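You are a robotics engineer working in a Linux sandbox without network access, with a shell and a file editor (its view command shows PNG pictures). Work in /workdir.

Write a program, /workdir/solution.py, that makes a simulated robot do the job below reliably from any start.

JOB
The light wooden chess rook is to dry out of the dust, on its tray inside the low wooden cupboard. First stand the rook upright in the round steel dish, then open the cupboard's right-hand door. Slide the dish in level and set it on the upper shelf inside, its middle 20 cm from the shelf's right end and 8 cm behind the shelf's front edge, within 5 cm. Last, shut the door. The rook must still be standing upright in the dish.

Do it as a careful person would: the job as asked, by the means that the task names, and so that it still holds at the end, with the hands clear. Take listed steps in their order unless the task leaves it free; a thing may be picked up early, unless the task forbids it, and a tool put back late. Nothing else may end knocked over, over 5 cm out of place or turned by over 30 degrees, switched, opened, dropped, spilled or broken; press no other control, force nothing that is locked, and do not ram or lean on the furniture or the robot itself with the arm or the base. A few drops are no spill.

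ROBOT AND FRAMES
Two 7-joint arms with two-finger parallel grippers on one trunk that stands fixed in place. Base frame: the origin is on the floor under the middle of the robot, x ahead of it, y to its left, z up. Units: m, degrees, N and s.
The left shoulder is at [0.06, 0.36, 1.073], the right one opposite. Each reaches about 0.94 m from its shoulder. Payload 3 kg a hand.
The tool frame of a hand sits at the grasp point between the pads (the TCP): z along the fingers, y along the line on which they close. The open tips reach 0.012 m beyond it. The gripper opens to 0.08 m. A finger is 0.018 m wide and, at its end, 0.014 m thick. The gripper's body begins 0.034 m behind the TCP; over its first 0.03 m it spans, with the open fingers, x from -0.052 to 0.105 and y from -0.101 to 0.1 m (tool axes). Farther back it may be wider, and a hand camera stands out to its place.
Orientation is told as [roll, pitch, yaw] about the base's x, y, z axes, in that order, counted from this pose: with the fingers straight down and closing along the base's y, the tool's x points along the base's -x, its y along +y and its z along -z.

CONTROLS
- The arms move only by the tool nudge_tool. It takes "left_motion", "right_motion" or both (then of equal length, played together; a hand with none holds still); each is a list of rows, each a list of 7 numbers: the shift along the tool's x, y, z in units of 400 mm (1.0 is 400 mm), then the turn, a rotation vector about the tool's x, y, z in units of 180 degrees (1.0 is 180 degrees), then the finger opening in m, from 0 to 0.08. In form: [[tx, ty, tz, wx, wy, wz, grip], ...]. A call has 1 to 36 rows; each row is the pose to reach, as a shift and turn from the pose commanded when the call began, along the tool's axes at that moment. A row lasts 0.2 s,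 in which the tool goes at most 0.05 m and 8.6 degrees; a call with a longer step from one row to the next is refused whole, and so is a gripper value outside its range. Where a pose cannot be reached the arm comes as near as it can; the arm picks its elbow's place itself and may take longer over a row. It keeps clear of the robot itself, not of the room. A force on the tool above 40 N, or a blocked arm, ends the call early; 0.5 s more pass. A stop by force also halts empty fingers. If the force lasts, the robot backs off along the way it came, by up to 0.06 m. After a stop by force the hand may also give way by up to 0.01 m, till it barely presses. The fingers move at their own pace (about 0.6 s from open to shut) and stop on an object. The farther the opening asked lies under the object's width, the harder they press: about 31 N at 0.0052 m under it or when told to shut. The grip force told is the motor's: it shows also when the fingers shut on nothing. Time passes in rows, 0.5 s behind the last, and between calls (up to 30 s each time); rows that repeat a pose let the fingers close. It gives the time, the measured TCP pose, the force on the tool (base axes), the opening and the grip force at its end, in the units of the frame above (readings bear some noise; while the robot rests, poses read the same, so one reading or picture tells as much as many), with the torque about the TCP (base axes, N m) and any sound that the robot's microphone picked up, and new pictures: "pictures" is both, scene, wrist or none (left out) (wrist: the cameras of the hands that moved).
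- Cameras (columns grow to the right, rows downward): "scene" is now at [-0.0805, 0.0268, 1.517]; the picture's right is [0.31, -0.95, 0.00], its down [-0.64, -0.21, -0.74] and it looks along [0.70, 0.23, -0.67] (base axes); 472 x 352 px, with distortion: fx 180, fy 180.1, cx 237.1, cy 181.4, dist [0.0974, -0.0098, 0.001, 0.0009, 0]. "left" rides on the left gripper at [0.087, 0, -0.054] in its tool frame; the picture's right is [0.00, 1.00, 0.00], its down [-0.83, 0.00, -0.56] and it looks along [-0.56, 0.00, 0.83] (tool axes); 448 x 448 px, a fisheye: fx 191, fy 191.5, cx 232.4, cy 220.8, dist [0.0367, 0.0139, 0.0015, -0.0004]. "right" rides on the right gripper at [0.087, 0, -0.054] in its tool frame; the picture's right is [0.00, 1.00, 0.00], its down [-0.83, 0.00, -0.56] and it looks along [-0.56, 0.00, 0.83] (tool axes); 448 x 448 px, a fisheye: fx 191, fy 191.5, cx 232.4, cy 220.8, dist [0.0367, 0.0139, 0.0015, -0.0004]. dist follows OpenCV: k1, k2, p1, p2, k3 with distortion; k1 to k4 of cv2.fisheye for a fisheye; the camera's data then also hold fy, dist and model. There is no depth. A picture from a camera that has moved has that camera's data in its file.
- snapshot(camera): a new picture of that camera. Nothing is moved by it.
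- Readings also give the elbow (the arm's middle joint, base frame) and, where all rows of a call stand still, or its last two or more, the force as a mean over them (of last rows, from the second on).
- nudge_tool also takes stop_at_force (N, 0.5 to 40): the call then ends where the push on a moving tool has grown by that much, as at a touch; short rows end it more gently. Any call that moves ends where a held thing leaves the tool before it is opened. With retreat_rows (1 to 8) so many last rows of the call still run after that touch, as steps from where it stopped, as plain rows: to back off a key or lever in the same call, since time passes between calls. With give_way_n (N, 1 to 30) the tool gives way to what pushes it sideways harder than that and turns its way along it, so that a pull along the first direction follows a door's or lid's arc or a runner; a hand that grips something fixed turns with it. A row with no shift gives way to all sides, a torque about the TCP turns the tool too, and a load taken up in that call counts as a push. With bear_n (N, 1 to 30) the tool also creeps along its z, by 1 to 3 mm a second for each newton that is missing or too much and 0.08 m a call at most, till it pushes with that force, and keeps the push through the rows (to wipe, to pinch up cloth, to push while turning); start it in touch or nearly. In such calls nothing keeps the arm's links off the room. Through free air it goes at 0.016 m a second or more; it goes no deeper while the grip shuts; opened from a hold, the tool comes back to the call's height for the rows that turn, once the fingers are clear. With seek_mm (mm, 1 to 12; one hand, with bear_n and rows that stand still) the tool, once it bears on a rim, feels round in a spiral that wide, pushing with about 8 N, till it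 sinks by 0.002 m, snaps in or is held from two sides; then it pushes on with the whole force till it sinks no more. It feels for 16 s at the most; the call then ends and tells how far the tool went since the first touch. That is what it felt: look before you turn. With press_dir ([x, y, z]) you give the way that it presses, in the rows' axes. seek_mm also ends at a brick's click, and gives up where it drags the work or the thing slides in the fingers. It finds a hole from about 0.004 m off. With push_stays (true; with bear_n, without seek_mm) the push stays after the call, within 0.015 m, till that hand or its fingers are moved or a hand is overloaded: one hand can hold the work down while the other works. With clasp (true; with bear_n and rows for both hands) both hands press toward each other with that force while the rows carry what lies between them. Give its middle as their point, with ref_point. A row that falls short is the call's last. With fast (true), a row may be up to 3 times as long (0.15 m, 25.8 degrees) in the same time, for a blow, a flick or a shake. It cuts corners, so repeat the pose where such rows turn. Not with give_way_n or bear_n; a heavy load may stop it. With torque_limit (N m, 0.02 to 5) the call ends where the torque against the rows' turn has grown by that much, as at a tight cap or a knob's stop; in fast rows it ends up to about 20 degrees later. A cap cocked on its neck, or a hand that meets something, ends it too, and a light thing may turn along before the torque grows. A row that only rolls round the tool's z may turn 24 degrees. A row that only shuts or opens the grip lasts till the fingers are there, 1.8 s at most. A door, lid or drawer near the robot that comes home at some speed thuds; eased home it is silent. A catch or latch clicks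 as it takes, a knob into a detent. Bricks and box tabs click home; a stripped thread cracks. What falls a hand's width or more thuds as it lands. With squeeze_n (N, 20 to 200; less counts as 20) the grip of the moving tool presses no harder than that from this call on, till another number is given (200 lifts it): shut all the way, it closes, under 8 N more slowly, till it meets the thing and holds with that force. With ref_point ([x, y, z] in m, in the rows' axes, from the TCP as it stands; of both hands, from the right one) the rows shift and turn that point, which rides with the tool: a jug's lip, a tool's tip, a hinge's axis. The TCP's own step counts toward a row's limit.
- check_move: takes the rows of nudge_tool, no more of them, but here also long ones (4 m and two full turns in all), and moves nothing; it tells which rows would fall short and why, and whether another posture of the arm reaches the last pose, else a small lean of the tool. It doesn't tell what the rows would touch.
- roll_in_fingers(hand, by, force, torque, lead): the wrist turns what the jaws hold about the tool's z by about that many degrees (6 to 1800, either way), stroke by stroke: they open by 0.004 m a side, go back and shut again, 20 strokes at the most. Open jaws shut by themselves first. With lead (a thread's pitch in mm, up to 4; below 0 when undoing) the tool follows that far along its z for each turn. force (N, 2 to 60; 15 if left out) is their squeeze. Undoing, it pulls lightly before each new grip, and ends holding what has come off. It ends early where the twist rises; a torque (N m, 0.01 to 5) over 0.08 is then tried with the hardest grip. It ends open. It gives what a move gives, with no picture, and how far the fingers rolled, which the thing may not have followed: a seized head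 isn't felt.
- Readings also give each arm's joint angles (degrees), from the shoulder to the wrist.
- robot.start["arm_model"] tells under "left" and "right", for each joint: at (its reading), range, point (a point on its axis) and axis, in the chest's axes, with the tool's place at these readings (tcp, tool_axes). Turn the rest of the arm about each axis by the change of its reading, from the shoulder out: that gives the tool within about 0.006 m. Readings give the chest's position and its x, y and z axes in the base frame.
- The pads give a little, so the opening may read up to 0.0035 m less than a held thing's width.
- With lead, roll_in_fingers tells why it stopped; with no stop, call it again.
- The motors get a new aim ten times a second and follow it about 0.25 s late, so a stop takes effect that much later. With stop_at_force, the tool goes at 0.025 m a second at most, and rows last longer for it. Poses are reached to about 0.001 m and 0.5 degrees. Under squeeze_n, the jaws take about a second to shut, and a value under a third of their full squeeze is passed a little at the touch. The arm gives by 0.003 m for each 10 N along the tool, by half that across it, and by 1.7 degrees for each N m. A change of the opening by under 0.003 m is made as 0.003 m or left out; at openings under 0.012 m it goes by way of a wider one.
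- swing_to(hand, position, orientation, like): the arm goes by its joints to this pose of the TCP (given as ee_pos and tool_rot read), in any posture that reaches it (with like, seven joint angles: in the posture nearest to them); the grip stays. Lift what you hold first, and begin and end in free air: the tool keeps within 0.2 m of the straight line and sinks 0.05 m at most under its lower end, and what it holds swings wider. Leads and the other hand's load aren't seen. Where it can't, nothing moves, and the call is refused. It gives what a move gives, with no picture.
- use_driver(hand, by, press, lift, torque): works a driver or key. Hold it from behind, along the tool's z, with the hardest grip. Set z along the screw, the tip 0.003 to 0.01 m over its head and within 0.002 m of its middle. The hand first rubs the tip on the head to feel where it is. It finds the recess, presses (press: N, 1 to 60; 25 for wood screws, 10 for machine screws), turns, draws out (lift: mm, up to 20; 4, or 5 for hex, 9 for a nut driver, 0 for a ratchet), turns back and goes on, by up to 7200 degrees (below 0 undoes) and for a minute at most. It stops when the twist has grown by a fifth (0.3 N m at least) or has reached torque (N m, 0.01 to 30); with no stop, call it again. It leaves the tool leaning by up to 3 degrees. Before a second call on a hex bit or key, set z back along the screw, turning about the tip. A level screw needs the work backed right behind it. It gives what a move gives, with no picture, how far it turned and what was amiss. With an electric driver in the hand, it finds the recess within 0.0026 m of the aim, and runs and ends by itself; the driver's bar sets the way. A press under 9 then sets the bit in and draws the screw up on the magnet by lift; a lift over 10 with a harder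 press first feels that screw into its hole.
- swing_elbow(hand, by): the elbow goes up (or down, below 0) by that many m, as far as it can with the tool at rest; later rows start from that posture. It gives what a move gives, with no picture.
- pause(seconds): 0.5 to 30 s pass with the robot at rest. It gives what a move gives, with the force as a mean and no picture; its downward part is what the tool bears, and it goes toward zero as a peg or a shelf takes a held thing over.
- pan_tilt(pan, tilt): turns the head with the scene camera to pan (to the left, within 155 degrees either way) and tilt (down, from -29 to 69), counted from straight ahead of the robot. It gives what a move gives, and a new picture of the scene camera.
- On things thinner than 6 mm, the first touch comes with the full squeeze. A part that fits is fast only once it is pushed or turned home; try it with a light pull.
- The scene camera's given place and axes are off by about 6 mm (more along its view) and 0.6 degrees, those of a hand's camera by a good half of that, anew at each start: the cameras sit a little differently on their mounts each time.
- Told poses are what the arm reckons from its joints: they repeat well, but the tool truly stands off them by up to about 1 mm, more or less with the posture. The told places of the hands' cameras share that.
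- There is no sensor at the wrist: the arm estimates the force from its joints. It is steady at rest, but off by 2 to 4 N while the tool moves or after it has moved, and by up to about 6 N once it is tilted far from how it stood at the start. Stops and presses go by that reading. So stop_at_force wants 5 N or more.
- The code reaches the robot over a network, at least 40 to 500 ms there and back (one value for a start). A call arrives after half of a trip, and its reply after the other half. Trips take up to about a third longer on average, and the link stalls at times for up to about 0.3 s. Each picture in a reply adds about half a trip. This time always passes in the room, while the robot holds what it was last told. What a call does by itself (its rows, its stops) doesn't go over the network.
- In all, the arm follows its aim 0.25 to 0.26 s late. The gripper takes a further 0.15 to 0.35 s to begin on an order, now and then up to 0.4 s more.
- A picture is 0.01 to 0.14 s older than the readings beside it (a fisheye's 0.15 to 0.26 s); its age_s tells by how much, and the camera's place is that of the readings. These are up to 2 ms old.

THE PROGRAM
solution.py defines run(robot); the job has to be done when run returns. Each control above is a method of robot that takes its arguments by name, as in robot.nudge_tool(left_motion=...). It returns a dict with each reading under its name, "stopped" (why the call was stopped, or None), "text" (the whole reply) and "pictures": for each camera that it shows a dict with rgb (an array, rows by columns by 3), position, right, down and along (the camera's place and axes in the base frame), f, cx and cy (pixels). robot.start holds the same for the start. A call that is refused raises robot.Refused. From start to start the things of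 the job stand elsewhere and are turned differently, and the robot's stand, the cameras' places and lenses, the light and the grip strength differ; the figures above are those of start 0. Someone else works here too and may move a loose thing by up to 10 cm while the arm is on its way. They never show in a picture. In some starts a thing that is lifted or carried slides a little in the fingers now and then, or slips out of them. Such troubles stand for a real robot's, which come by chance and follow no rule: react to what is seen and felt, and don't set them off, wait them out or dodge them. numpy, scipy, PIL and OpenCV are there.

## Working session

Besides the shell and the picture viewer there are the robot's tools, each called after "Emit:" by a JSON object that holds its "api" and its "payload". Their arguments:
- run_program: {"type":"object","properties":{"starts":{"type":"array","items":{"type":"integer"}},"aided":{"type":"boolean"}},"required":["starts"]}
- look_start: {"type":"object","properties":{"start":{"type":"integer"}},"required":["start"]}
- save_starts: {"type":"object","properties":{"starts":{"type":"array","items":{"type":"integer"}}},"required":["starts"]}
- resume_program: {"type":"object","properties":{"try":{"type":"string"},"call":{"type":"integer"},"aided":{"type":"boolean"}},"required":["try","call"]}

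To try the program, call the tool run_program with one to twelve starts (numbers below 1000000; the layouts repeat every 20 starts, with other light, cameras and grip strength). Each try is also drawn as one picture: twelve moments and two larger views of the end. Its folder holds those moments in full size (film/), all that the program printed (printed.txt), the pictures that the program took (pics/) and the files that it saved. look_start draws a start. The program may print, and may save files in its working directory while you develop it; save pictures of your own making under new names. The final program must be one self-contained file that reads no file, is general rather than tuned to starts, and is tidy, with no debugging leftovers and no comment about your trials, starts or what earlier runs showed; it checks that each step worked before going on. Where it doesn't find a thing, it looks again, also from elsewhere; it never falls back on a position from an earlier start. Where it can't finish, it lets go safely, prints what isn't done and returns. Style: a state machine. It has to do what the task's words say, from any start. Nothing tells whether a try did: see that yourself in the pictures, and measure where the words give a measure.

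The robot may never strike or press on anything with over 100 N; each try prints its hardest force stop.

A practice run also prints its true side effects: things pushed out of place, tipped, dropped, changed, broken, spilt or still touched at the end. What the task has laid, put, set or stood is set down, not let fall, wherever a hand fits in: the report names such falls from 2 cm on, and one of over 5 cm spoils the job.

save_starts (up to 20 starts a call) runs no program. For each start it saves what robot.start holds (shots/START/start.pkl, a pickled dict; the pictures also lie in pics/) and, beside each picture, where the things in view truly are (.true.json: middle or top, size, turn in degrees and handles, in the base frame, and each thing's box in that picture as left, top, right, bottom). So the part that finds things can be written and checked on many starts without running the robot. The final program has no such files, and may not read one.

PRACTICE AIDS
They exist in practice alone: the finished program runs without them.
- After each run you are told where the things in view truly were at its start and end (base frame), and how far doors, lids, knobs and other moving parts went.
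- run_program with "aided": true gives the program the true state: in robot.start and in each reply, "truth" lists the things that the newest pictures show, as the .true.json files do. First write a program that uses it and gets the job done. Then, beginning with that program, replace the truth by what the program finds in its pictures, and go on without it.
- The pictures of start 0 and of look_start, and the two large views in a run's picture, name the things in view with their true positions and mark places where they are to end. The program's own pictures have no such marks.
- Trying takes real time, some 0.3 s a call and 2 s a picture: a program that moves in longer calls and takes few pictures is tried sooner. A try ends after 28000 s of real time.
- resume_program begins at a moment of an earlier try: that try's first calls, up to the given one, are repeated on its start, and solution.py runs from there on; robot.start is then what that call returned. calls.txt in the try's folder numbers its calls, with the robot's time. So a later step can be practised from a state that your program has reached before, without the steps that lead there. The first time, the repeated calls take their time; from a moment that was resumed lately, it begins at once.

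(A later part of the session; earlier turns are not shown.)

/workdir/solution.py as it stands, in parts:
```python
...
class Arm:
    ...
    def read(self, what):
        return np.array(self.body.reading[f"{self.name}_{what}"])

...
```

Emit:
{"api": "run_program", "payload": {"starts": [210,211,212,213,214,215,216,217,218,219]}}

```text
start 210: the program ran to its end; ended at 316 s after 156 calls; force stops 0; side effects: none; picture: runs/023_start210/film.png
truly, at the start (base frame, m): chess rook middle [0.561, 0.429, 0.828], turned 154.0 degrees; parts dish top [0.658, 0.38, 0.814], turned 135.0 degrees; right paint cupboard door middle [0.627, 0.239, 0.441], turned to 0.0 degrees (shut 0.0, open 108.0); steel parts dish middle [0.658, 0.38, 0.817], turned 135.0 degrees; lid middle [0.785, 0.247, 0.863], turned -30.0 degrees; white paint pot middle [0.785, 0.247, 0.833], turned -30.0 degrees; duster middle [0.479, 0.673, 0.803], its own corners [[0.254, 0.659, 0.803], [0.491, 0.448, 0.803], [0.703, 0.686, 0.804], [0.467, 0.897, 0.806]], 100% lying open; spray bottle trigger middle [0.811, 0.509, 1.025], turned to -0.0 degrees (shut 0.0, open 20.0); motor lead plug middle [0.967, -0.057, 0.852], turned -45.0 degrees; motor lead middle [0.888, -0.212, 0.811]
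truly, at the end (base frame, m): right paint cupboard door middle [0.627, 0.239, 0.441], turned to 0.0 degrees (shut 0.0, open 108.0); duster middle [0.479, 0.673, 0.803], its own corners [[0.254, 0.659, 0.803], [0.491, 0.448, 0.803], [0.703, 0.686, 0.804], [0.467, 0.897, 0.806]], 100% lying open
truly, parts that move: right paint cupboard door turns from 0 (shut) to 108 (open) degrees: 0 at the start, 0 to 90.6 on the way, 0 at the end; spray bottle trigger turns from 0 (shut) to 20 (open) degrees: -0 at the start, -0 to -0 on the way, -0 at the end; left paint cupboard door turns from 0 (shut) to 108 (open) degrees: 0 at the start, 0 to 0 on the way, 0 at the end; left outlet switch turns from -12 (shut) to 12 (open) degrees: -12 at the start, -12 to -12 on the way, -12 at the end
The job is done.

start 211: the program ran to its end; ended at 272 s after 153 calls; force stops 0; side effects: none; picture: runs/023_start211/film.png
truly, at the start (base frame, m): chess rook middle [0.472, 0.491, 0.828], turned 25.0 degrees; parts dish top [0.574, 0.434, 0.814], turned -37.0 degrees; right paint cupboard door middle [0.52, 0.274, 0.441], turned to 0.0 degrees (shut 0.0, open 108.0); steel parts dish middle [0.574, 0.434, 0.817], turned -37.0 degrees; lid middle [0.679, 0.283, 0.863], turned -30.0 degrees; white paint pot middle [0.679, 0.283, 0.833], turned -30.0 degrees; motor lead plug middle [0.861, -0.022, 0.852], turned -45.0 degrees; duster middle [0.373, 0.708, 0.803], its own corners [[0.147, 0.695, 0.803], [0.385, 0.483, 0.803], [0.597, 0.722, 0.804], [0.36, 0.932, 0.806]], 100% lying open; lid middle [0.827, 0.418, 1.01], turned -45.0 degrees; spray bottle trigger middle [0.705, 0.545, 1.025], turned to -0.0 degrees (shut 0.0, open 20.0); motor lead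 middle [0.782, -0.176, 0.811]; water bottle middle [0.827, 0.418, 0.906], turned -45.0 degrees; left outlet switch middle [0.916, -0.068, 0.844], turned to -12.0 degrees (shut -12.0, open 12.0); sanding block middle [0.636, 0.608, 0.815], turned 35.0 degrees
truly, at the end (base frame, m): right paint cupboard door middle [0.52, 0.274, 0.441], turned to -0.0 degrees (shut 0.0, open 108.0); duster middle [0.373, 0.708, 0.803], its own corners [[0.147, 0.695, 0.803], [0.385, 0.483, 0.803], [0.597, 0.722, 0.804], [0.36, 0.932, 0.806]], 100% lying open; spray bottle trigger middle [0.705, 0.545, 1.025], turned to -0.0 degrees (shut 0.0, open 20.0)
truly, parts that move: right paint cupboard door turns from 0 (shut) to 108 (open) degrees: 0 at the start, 0 to 89.9 on the way, -0 at the end; spray bottle trigger turns from 0 (shut) to 20 (open) degrees: -0 at the start, -0 to -0 on the way, -0 at the end; left outlet switch turns from -12 (shut) to 12 (open) degrees: -12 at the start, -12 to -12 on the way, -12 at the end; left paint cupboard door turns from 0 (shut) to 108 (open) degrees: 0 at the start, 0 to 0 on the way, 0 at the end
The job is done.

start 212: the program ran to its end; ended at 268 s after 154 calls; force stops 0; side effects: none; picture: runs/023_start212/film.png
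truly, at the start (base frame, m): chess rook middle [0.598, 0.486, 0.828], turned -105.0 degrees; parts dish top [0.624, 0.348, 0.814], turned 63.0 degrees; right paint cupboard door middle [0.591, 0.203, 0.441], turned to 0.0 degrees (shut 0.0, open 108.0); steel parts dish middle [0.624, 0.348, 0.817], turned 63.0 degrees; duster middle [0.444, 0.637, 0.803], its own corners [[0.218, 0.624, 0.803], [0.456, 0.412, 0.803], [0.668, 0.651, 0.804], [0.431, 0.861, 0.806]], 100% lying open
truly, at the end (base frame, m): right paint cupboard door middle [0.591, 0.203, 0.441], turned to -0.0 degrees (shut 0.0, open 108.0); duster middle [0.444, 0.637, 0.803], its own corners [[0.218, 0.624, 0.803], [0.456, 0.412, 0.803], [0.668, 0.651, 0.804], [0.431, 0.861, 0.806]], 100% lying open
truly, parts that move: right paint cupboard door turns from 0 (shut) to 108 (open) degrees: 0 at the start, 0 to 90 on the way, -0 at the end; spray bottle trigger turns from 0 (shut) to 20 (open) degrees: -0 at the start, -0 to -0 on the way, -0 at the end; left paint cupboard door turns from 0 (shut) to 108 (open) degrees: 0 at the start, 0 to 0 on the way, 0 at the end; left outlet switch turns from -12 (shut) to 12 (open) degrees: -12 at the start, -12 to -12 on the way, -12 at the end
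The job is done.

start 213: the program ran to its end; ended at 295 s after 154 calls; force stops 0; side effects: none; picture: runs/023_start213/film.png
truly, at the start (base frame, m): chess rook middle [0.506, 0.333, 0.828], turned -87.0 degrees; parts dish top [0.633, 0.371, 0.814], turned -29.0 degrees; right paint cupboard door middle [0.591, 0.203, 0.441], turned to 0.0 degrees (shut 0.0, open 108.0); steel parts dish middle [0.633, 0.371, 0.817], turned -29.0 degrees; spray bottle trigger middle [0.776, 0.474, 1.025], turned to -0.0 degrees (shut 0.0, open 20.0); duster middle [0.444, 0.637, 0.803], its own corners [[0.218, 0.624, 0.803], [0.456, 0.412, 0.803], [0.668, 0.651, 0.804], [0.431, 0.861, 0.806]], 100% lying open; lid middle [0.75, 0.212, 0.863], turned -30.0 degrees; white paint pot middle [0.75, 0.212, 0.833], turned -30.0 degrees; sanding block middle [0.707, 0.537, 0.815], turned 35.0 degrees; spray bottle middle [0.806, 0.453, 0.935], turned -35.0 degrees
truly, at the end (base frame, m): right paint cupboard door middle [0.591, 0.203, 0.441], turned to -0.0 degrees (shut 0.0, open 108.0); duster middle [0.444, 0.637, 0.803], its own corners [[0.218, 0.624, 0.803], [0.456, 0.412, 0.803], [0.668, 0.651, 0.804], [0.431, 0.861, 0.806]], 100% lying open
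truly, parts that move: right paint cupboard door turns from 0 (shut) to 108 (open) degrees: 0 at the start, 0 to 90.6 on the way, -0 at the end; spray bottle trigger turns from 0 (shut) to 20 (open) degrees: -0 at the start, -0 to -0 on the way, -0 at the end; left paint cupboard door turns from 0 (shut) to 108 (open) degrees: 0 at the start, 0 to 0 on the way, 0 at the end; left outlet switch turns from -12 (shut) to 12 (open) degrees: -12 at the start, -12 to -12 on the way, -12 at the end
The job is done.

start 214: the program ran to its end; ended at 254 s after 145 calls; force stops 0; side effects: none; picture: runs/023_start214/film.png
truly, at the start (base frame, m): chess rook middle [0.65, 0.739, 0.828], turned -41.0 degrees; parts dish top [0.706, 0.636, 0.814], turned 130.0 degrees; right paint cupboard door middle [0.662, 0.486, 0.441], turned to 0.0 degrees (shut 0.0, open 108.0); steel parts dish middle [0.706, 0.636, 0.817], turned 130.0 degrees; motor lead middle [0.923, 0.036, 0.811]
truly, at the end (base frame, m): right paint cupboard door middle [0.662, 0.486, 0.441], turned to -0.0 degrees (shut 0.0, open 108.0)
truly, parts that move: right paint cupboard door turns from 0 (shut) to 108 (open) degrees: 0 at the start, 0 to 90.1 on the way, -0 at the end; spray bottle trigger turns from 0 (shut) to 20 (open) degrees: -0 at the start, -0 to -0 on the way, -0 at the end; left paint cupboard door turns from 0 (shut) to 108 (open) degrees: 0 at the start, 0 to 0 on the way, 0 at the end; left outlet switch turns from -12 (shut) to 12 (open) degrees: -12 at the start, -12 to -12 on the way, -12 at the end
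The job is done.

start 215: the program ran to its end; ended at 267 s after 154 calls; force stops 0; side effects: none; picture: runs/023_start215/film.png
truly, at the start (base frame, m): chess rook middle [0.498, 0.377, 0.828], turned 172.0 degrees; parts dish top [0.6, 0.311, 0.814], turned 28.0 degrees; right paint cupboard door middle [0.591, 0.204, 0.441], turned to 0.0 degrees (shut 0.0, open 108.0); steel parts dish middle [0.6, 0.311, 0.817], turned 28.0 degrees; lid middle [0.749, 0.212, 0.863], turned -30.0 degrees; white paint pot middle [0.749, 0.212, 0.833], turned -30.0 degrees; motor lead plug middle [0.931, -0.092, 0.852], turned -45.0 degrees; duster middle [0.444, 0.638, 0.803], its own corners [[0.218, 0.624, 0.803], [0.455, 0.413, 0.803], [0.668, 0.651, 0.804], [0.431, 0.861, 0.806]], 100% lying open; motor lead middle [0.853, -0.247, 0.811]; spray bottle trigger middle [0.776, 0.474, 1.025], turned to -0.0 degrees (shut 0.0, open 20.0)
truly, at the end (base frame, m): right paint cupboard door middle [0.591, 0.204, 0.441], turned to 0.0 degrees (shut 0.0, open 108.0); duster middle [0.444, 0.638, 0.803], its own corners [[0.218, 0.624, 0.803], [0.455, 0.413, 0.803], [0.668, 0.651, 0.804], [0.431, 0.861, 0.806]], 100% lying open
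truly, parts that move: right paint cupboard door turns from 0 (shut) to 108 (open) degrees: 0 at the start, 0 to 89.5 on the way, 0 at the end; spray bottle trigger turns from 0 (shut) to 20 (open) degrees: -0 at the start, -0 to -0 on the way, -0 at the end; left paint cupboard door turns from 0 (shut) to 108 (open) degrees: 0 at the start, 0 to 0 on the way, 0 at the end; left outlet switch turns from -12 (shut) to 12 (open) degrees: -12 at the start, -12 to -12 on the way, -12 at the end
The job is done.

start 216: the program ran to its end; ended at 384 s after 198 calls; force stops 0; side effects: none; picture: runs/023_start216/film.png
truly, at the start (base frame, m): chess rook middle [0.537, 0.403, 0.828], turned 35.0 degrees; parts dish top [0.607, 0.331, 0.814], turned -45.0 degrees; right paint cupboard door middle [0.591, 0.203, 0.441], turned to 0.0 degrees (shut 0.0, open 108.0); steel parts dish middle [0.607, 0.331, 0.817], turned -45.0 degrees; duster middle [0.444, 0.637, 0.803], its own corners [[0.218, 0.624, 0.803], [0.456, 0.412, 0.803], [0.668, 0.651, 0.804], [0.431, 0.861, 0.806]], 100% lying open; spray bottle trigger middle [0.776, 0.474, 1.025], turned to -0.0 degrees (shut 0.0, open 20.0); sanding block middle [0.707, 0.537, 0.815], turned 35.0 degrees; spray bottle middle [0.806, 0.453, 0.935], turned -35.0 degrees; lid middle [0.75, 0.212, 0.863], turned -30.0 degrees; white paint pot middle [0.75, 0.212, 0.833], turned -30.0 degrees; lid middle [0.898, 0.346, 1.01], turned -45.0 degrees
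truly, at the end (base frame, m): right paint cupboard door middle [0.591, 0.203, 0.441], turned to 0.0 degrees (shut 0.0, open 108.0); duster middle [0.444, 0.637, 0.803], its own corners [[0.218, 0.624, 0.803], [0.456, 0.412, 0.803], [0.668, 0.651, 0.804], [0.431, 0.861, 0.806]], 100% lying open
truly, parts that move: right paint cupboard door turns from 0 (shut) to 108 (open) degrees: 0 at the start, 0 to 90.4 on the way, 0 at the end; spray bottle trigger turns from 0 (shut) to 20 (open) degrees: -0 at the start, -0 to -0 on the way, -0 at the end; left paint cupboard door turns from 0 (shut) to 108 (open) degrees: 0 at the start, 0 to 0 on the way, 0 at the end; left outlet switch turns from -12 (shut) to 12 (open) degrees: -12 at the start, -12 to -12 on the way, -12 at the end
move_rook: the rook is no longer where it was
move_rook: stopped in row 3 (left hand): the held thing left the tool; the commanded pose is now the measured one
The job is done.

start 217: the program ran to its end; ended at 295 s after 146 calls; force stops 0; side effects: none; picture: runs/023_start217/film.png
truly, at the start (base frame, m): chess rook middle [0.614, 0.622, 0.828], turned 177.0 degrees; parts dish top [0.607, 0.473, 0.814], turned -45.0 degrees; right paint cupboard door middle [0.591, 0.345, 0.441], turned to 0.0 degrees (shut 0.0, open 108.0); steel parts dish middle [0.607, 0.473, 0.817], turned -45.0 degrees; spray bottle trigger middle [0.776, 0.615, 1.025], turned to -0.0 degrees (shut 0.0, open 20.0)
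truly, at the end (base frame, m): right paint cupboard door middle [0.591, 0.345, 0.441], turned to 0.0 degrees (shut 0.0, open 108.0); duster middle [0.444, 0.779, 0.803], its own corners [[0.218, 0.766, 0.803], [0.455, 0.554, 0.803], [0.668, 0.793, 0.804], [0.431, 1.003, 0.806]], 100% lying open
truly, parts that move: right paint cupboard door turns from 0 (shut) to 108 (open) degrees: 0 at the start, 0 to 90.4 on the way, 0 at the end; spray bottle trigger turns from 0 (shut) to 20 (open) degrees: -0 at the start, -0 to -0 on the way, -0 at the end; left paint cupboard door turns from 0 (shut) to 108 (open) degrees: 0 at the start, 0 to 0 on the way, 0 at the end; left outlet switch turns from -12 (shut) to 12 (open) degrees: -12 at the start, -12 to -12 on the way, -12 at the end
The job is done.

start 218: the program ran to its end; ended at 277 s after 154 calls; force stops 0; side effects: none; picture: runs/023_start218/film.png
truly, at the start (base frame, m): chess rook middle [0.492, 0.439, 0.828], turned 25.0 degrees; parts dish top [0.572, 0.373, 0.814], turned -35.0 degrees; right paint cupboard door middle [0.52, 0.204, 0.441], turned to 0.0 degrees (shut 0.0, open 108.0); steel parts dish middle [0.572, 0.373, 0.817], turned -35.0 degrees; duster middle [0.373, 0.638, 0.803], its own corners [[0.147, 0.624, 0.803], [0.385, 0.413, 0.803], [0.597, 0.651, 0.804], [0.36, 0.861, 0.806]], 100% lying open; lid middle [0.679, 0.212, 0.863], turned -30.0 degrees; spray bottle trigger middle [0.705, 0.474, 1.025], turned to -0.0 degrees (shut 0.0, open 20.0); white paint pot middle [0.679, 0.212, 0.833], turned -30.0 degrees; sanding block middle [0.636, 0.538, 0.815], turned 35.0 degrees; motor lead plug middle [0.861, -0.092, 0.852], turned -45.0 degrees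; lid middle [0.827, 0.347, 1.01], turned -45.0 degrees; spray bottle middle [0.735, 0.453, 0.935], turned -35.0 degrees
truly, at the end (base frame, m): right paint cupboard door middle [0.52, 0.204, 0.441], turned to 0.0 degrees (shut 0.0, open 108.0); duster middle [0.373, 0.638, 0.803], its own corners [[0.147, 0.624, 0.803], [0.385, 0.413, 0.803], [0.597, 0.651, 0.804], [0.36, 0.861, 0.806]], 100% lying open
truly, parts that move: right paint cupboard door turns from 0 (shut) to 108 (open) degrees: 0 at the start, 0 to 89.3 on the way, 0 at the end; spray bottle trigger turns from 0 (shut) to 20 (open) degrees: -0 at the start, -0 to -0 on the way, -0 at the end; left paint cupboard door turns from 0 (shut) to 108 (open) degrees: 0 at the start, 0 to 0 on the way, 0 at the end; left outlet switch turns from -12 (shut) to 12 (open) degrees: -12 at the start, -12 to -12 on the way, -12 at the end
The job is done.

start 219: the program ran to its end; ended at 281 s after 158 calls; force stops 0; side effects: none; picture: runs/023_start219/film.png
truly, at the start (base frame, m): chess rook middle [0.668, -0.022, 0.828], turned -127.0 degrees; parts dish top [0.756, -0.126, 0.814], turned 5.0 degrees; right paint cupboard door middle [0.612, -0.224, 0.441], turned to 0.0 degrees (shut 0.0, open 108.0); steel parts dish middle [0.756, -0.126, 0.817], turned 5.0 degrees; lid middle [0.73, -0.33, 0.863], turned -75.0 degrees; white paint pot middle [0.73, -0.33, 0.833], turned -75.0 degrees; motor lead middle [0.478, -0.728, 0.811]; motor lead plug middle [0.643, -0.674, 0.852], turned -90.0 degrees
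truly, at the end (base frame, m): chess rook middle [0.719, -0.204, 0.491], turned -67.0 degrees; right paint cupboard door middle [0.612, -0.224, 0.441], turned to -0.0 degrees (shut 0.0, open 108.0); steel parts dish middle [0.72, -0.209, 0.466], turned 64.0 degrees; motor lead middle [0.478, -0.728, 0.811]
truly, parts that move: right paint cupboard door turns from 0 (shut) to 108 (open) degrees: 0 at the start, 0 to 90.6 on the way, -0 at the end; spray bottle trigger turns from 0 (shut) to 20 (open) degrees: -0 at the start, -0 to -0 on the way, -0 at the end; left outlet switch turns from -12 (shut) to 12 (open) degrees: -12 at the start, -12 to -12 on the way, -12 at the end; top left parts cabinet drawer slides from 0 (shut) to 125 (open) mm: 0 at the start, 0 to 0 on the way, 0 at the end; second left parts cabinet drawer slides from 0 (shut) to 125 (open) mm: 0 at the start, 0 to 0 on the way, 0 at the end; left paint cupboard door turns from 0 (shut) to 108 (open) degrees: 0 at the start, 0 to 0 on the way, 0 at the end; third left parts cabinet drawer slides from 0 (shut) to 125 (open) mm: 0 at the start, 0 to 0 on the way, 0 at the end
The job is done.
```

```bash
cd /workdir && python3 dev/verify.py 023; echo; cat runs/023_start216/printed.txt; echo; for s in 200 201 202 203 204 205 206 207 208 209; do echo "-- $s"; cat runs/022_start$s/printed.txt; done
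```

```text
210 from right end 19.7 cm, behind front edge 7.8 cm, off 4 mm upright True -0.83/-0.77
211 from right end 20.6 cm, behind front edge 7.5 cm, off 8 mm upright True -0.87/-0.79
212 from right end 20.2 cm, behind front edge 8.1 cm, off 2 mm upright True -0.88/-0.79
213 from right end 20.5 cm, behind front edge 8.0 cm, off 5 mm upright True -0.79/-0.78
214 from right end 19.6 cm, behind front edge 8.1 cm, off 4 mm upright True -0.88/-0.68
215 from right end 20.5 cm, behind front edge 7.6 cm, off 6 mm upright True -0.85/-0.76
216 from right end 20.0 cm, behind front edge 8.1 cm, off 1 mm upright True -0.84/-0.79
217 from right end 20.1 cm, behind front edge 8.2 cm, off 2 mm upright True -0.87/-0.79
218 from right end 19.6 cm, behind front edge 8.3 cm, off 5 mm upright True -0.86/-0.78
219 from right end 19.3 cm, behind front edge 8.4 cm, off 8 mm upright True -0.87/-0.80

move_rook: the rook is no longer where it was
move_rook: stopped in row 3 (left hand): the held thing left the tool; the commanded pose is now the measured one
The job is done.

-- 200
The job is done.
-- 201
The job is done.
-- 202
The job is done.
-- 203
The job is done.
-- 204
The job is done.
-- 205
move_rook: the rook is no longer where it was
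The job is done.
-- 206
stow_dish: stopped in row 9 (left hand): the held thing left the tool; the commanded pose is now the measured one
right_rook: stopped in row 2 (left hand): the held thing left the tool; the commanded pose is now the measured one
right_rook: stopped in row 4 (left hand): the held thing left the tool; the commanded pose is now the measured one
right_rook: the load does not come to stand where it should
The job is done.
-- 207
move_rook: the rook is no longer where it was
The job is done.
-- 208
The job is done.
-- 209
The job is done.
```

View /tmp/v.png

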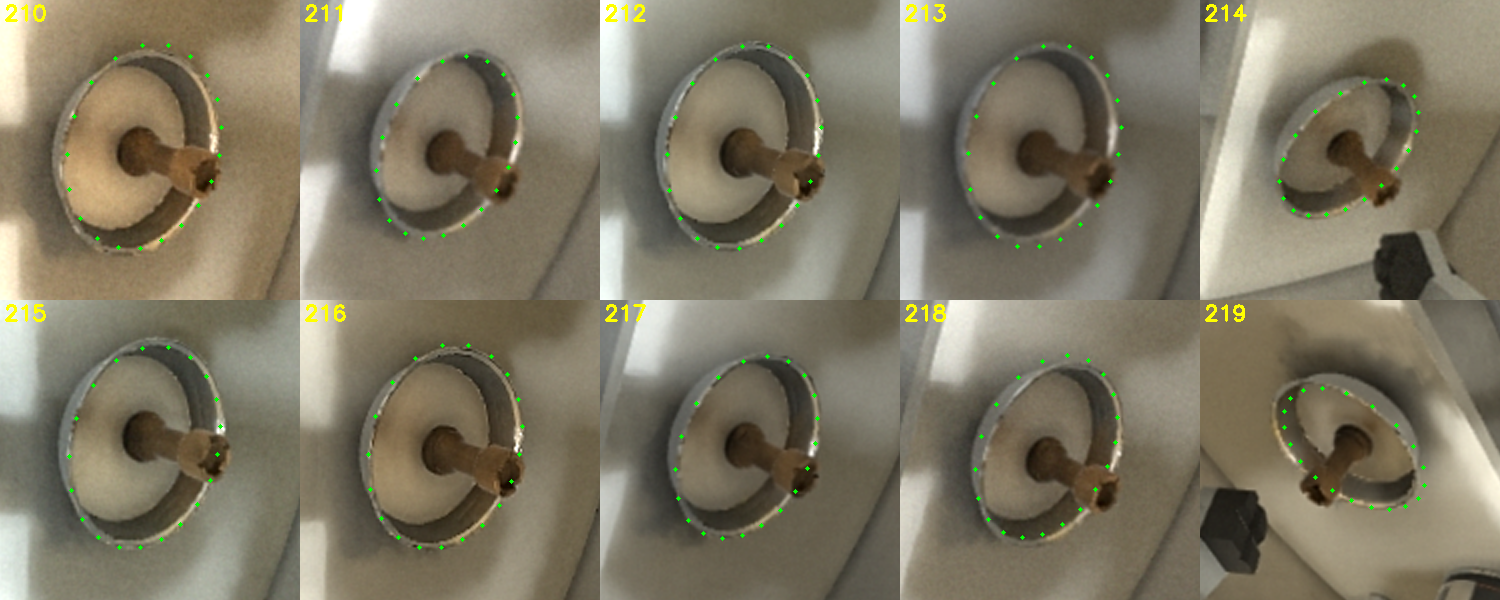

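View /workdir/runs/023_start216/film.png

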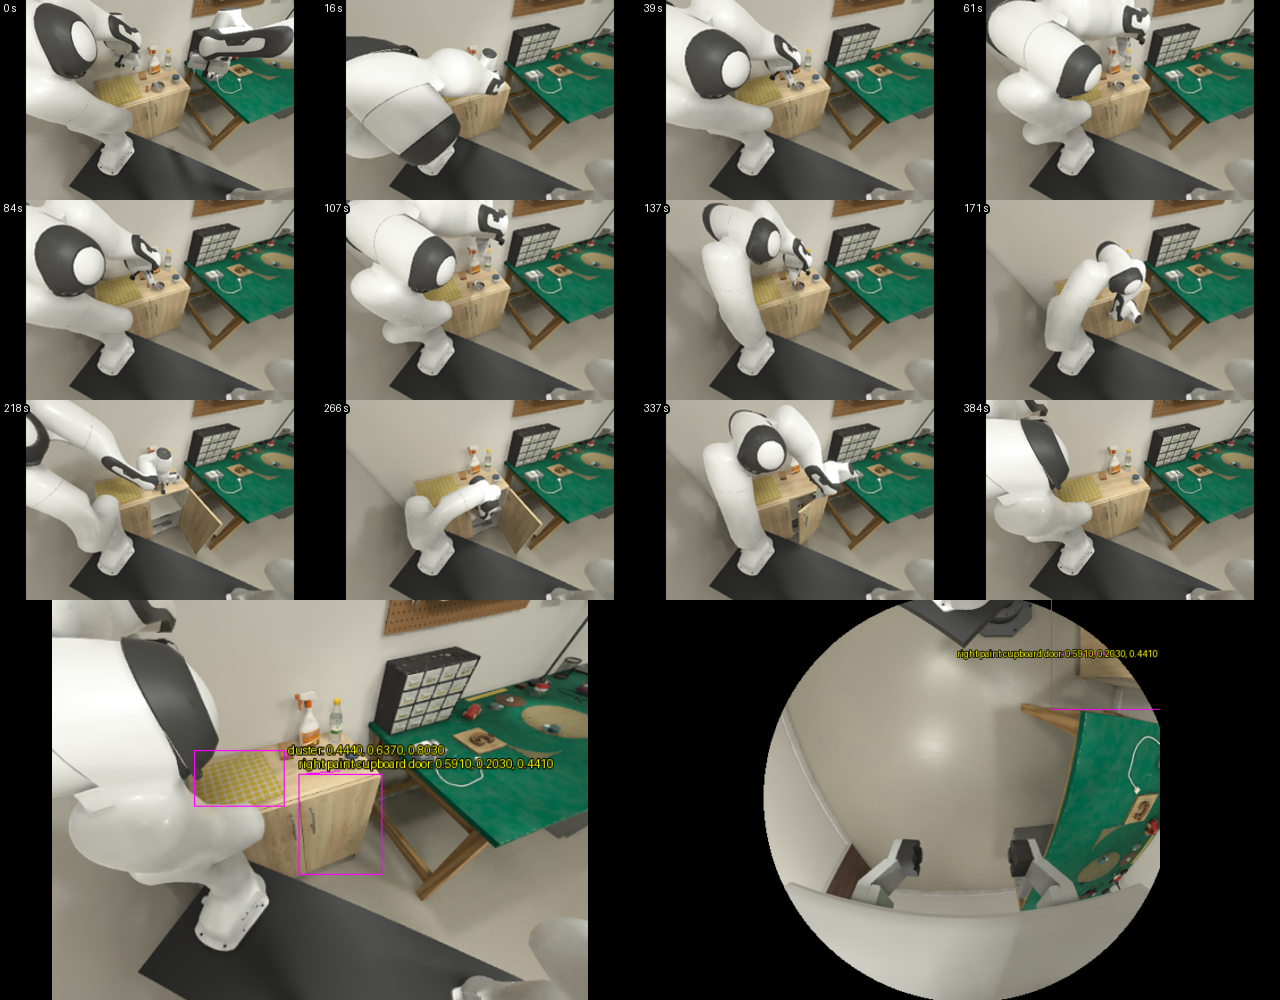

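```bash
cd /workdir && md5sum solution.py && grep -nE "^(import|from) " solution.py; echo ---; grep -nEi "open\(|imwrite|\.save|np\.load|pickle|truth|debug|trial|earlier run|start [0-9]|TODO|sleep" solution.py; echo ---; grep -n "print(" solution.py; echo ---; tail -70 solution.py
```

```text
4773c9a0099dba32b10d9173729ef886  solution.py
7:from collections import Counter, namedtuple
8:from contextlib import suppress
9:from itertools import product
11:import cv2
12:import numpy as np
13:from scipy import ndimage
14:from scipy.optimize import minimize
15:from scipy.signal import fftconvolve
16:from scipy.spatial import cKDTree
17:from scipy.spatial.transform import Rotation
---
---
1316:            print(f"{state}: {trouble}")
1323:                print(f"letting go: {worse}")
1326:    print("Not done: " + "; ".join(undone) + "." if undone else "The job is done.")
---
        self.dish, self.rook = places[-1], shift(places[-1] - self.dish) @ self.rook

    def swing_door(self, goal):
        """Take the door to an angle and let go of it; at 0 it is pressed home."""
        self.mind()
        start = self.room.door
        angles = np.linspace(start, goal, 9)
        arm = self.begin(door_routes(angles), [start, *angles, goal])
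        _, take, *_, end, away = self.plan.poses
        self.take(take)
        self.trail = []
        shares = eased(min(36, 8 + int(abs(goal - start) / 2)))
        stopped = arm.play([self.room.frame @ turn("z", share * (goal - start)) @ take for share in shares])
        self.room.door = max(start + heading_of((arm.here @ np.linalg.inv(take))[:3, 0]), 0.0)
        self.check_hold()
        if stopped:
            raise Trouble(stopped)
        if goal == 0:
            arm.feel(turn("z", -0.4) @ end, force=25, pace=0.001)
        self.release(away)

    def let_go(self):
        """Put a load back by the way it came, open the fingers and draw the hand back."""
        arm, grip = self.plan.arm, self.plan.grip
        if self.trail and arm.holds(grip):
            take, *passed = self.trail
            try:
                arm.move(*passed[::-1], pace=0.025)
                self.lower(take)
            except Trouble:
                if arm.holds(grip):
                    raise
        if self.trail or arm.opening == grip.shut != grip.opening:
            self.release(backed(arm.here, 0.04))

    def undone(self):
        door = self.room.door if self.room else 0.0
        stowed = self.dish is not None and np.linalg.norm(self.dish - GOAL) < 0.05
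        steps = {"stand the rook in the dish": self.rook_in_dish(DISH_FLOOR_RADIUS),
                 "open the door": stowed or door > DOOR_WIDE,
                 "set the dish on the shelf": stowed,
                 "shut the door": stowed and door < DOOR_SHUT}
        return [step for step, done in steps.items() if not done]


# For each state: where to go on when it meets trouble, and how often it may be entered.
STATES = {"locate": (None, 1), "survey": ("survey", 30), "search": ("search", 20),
          "move_rook": ("survey", 10), "right_rook": ("survey", 14), "open_door": ("survey", 8),
          "stow_dish": ("survey", 8), "check_shelf": ("survey", 8), "fetch_dish": ("survey", 3),
          "shut_door": ("check_door", 8), "check_door": ("check_door", 5), "retire": (None, 1)}


def run(robot):
    job, state = Job(robot), "locate"
    while state and job.entered[state] < STATES[state][1]:
        job.entered[state] += 1
        try:
            state = getattr(job, state)()
        except (Trouble, robot.Refused) as trouble:
            print(f"{state}: {trouble}")
            job.troubles[state] += 1
            state = STATES[state][0]
            try:
                if job.plan:
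                    job.let_go()
            except (Trouble, robot.Refused) as worse:
                print(f"letting go: {worse}")
                state = None
    undone = job.undone()
    print("Not done: " + "; ".join(undone) + "." if undone else "The job is done.")
```

```bash
cd /workdir && md5sum solution.py /tmp/solution_022.py && python3 -c "import ast;ast.parse(open('solution.py').read());print('parses')" && ls runs | tail -3
```

```text
4773c9a0099dba32b10d9173729ef886  solution.py
4773c9a0099dba32b10d9173729ef886  /tmp/solution_022.py
parses
023_start217
023_start218
023_start219
```

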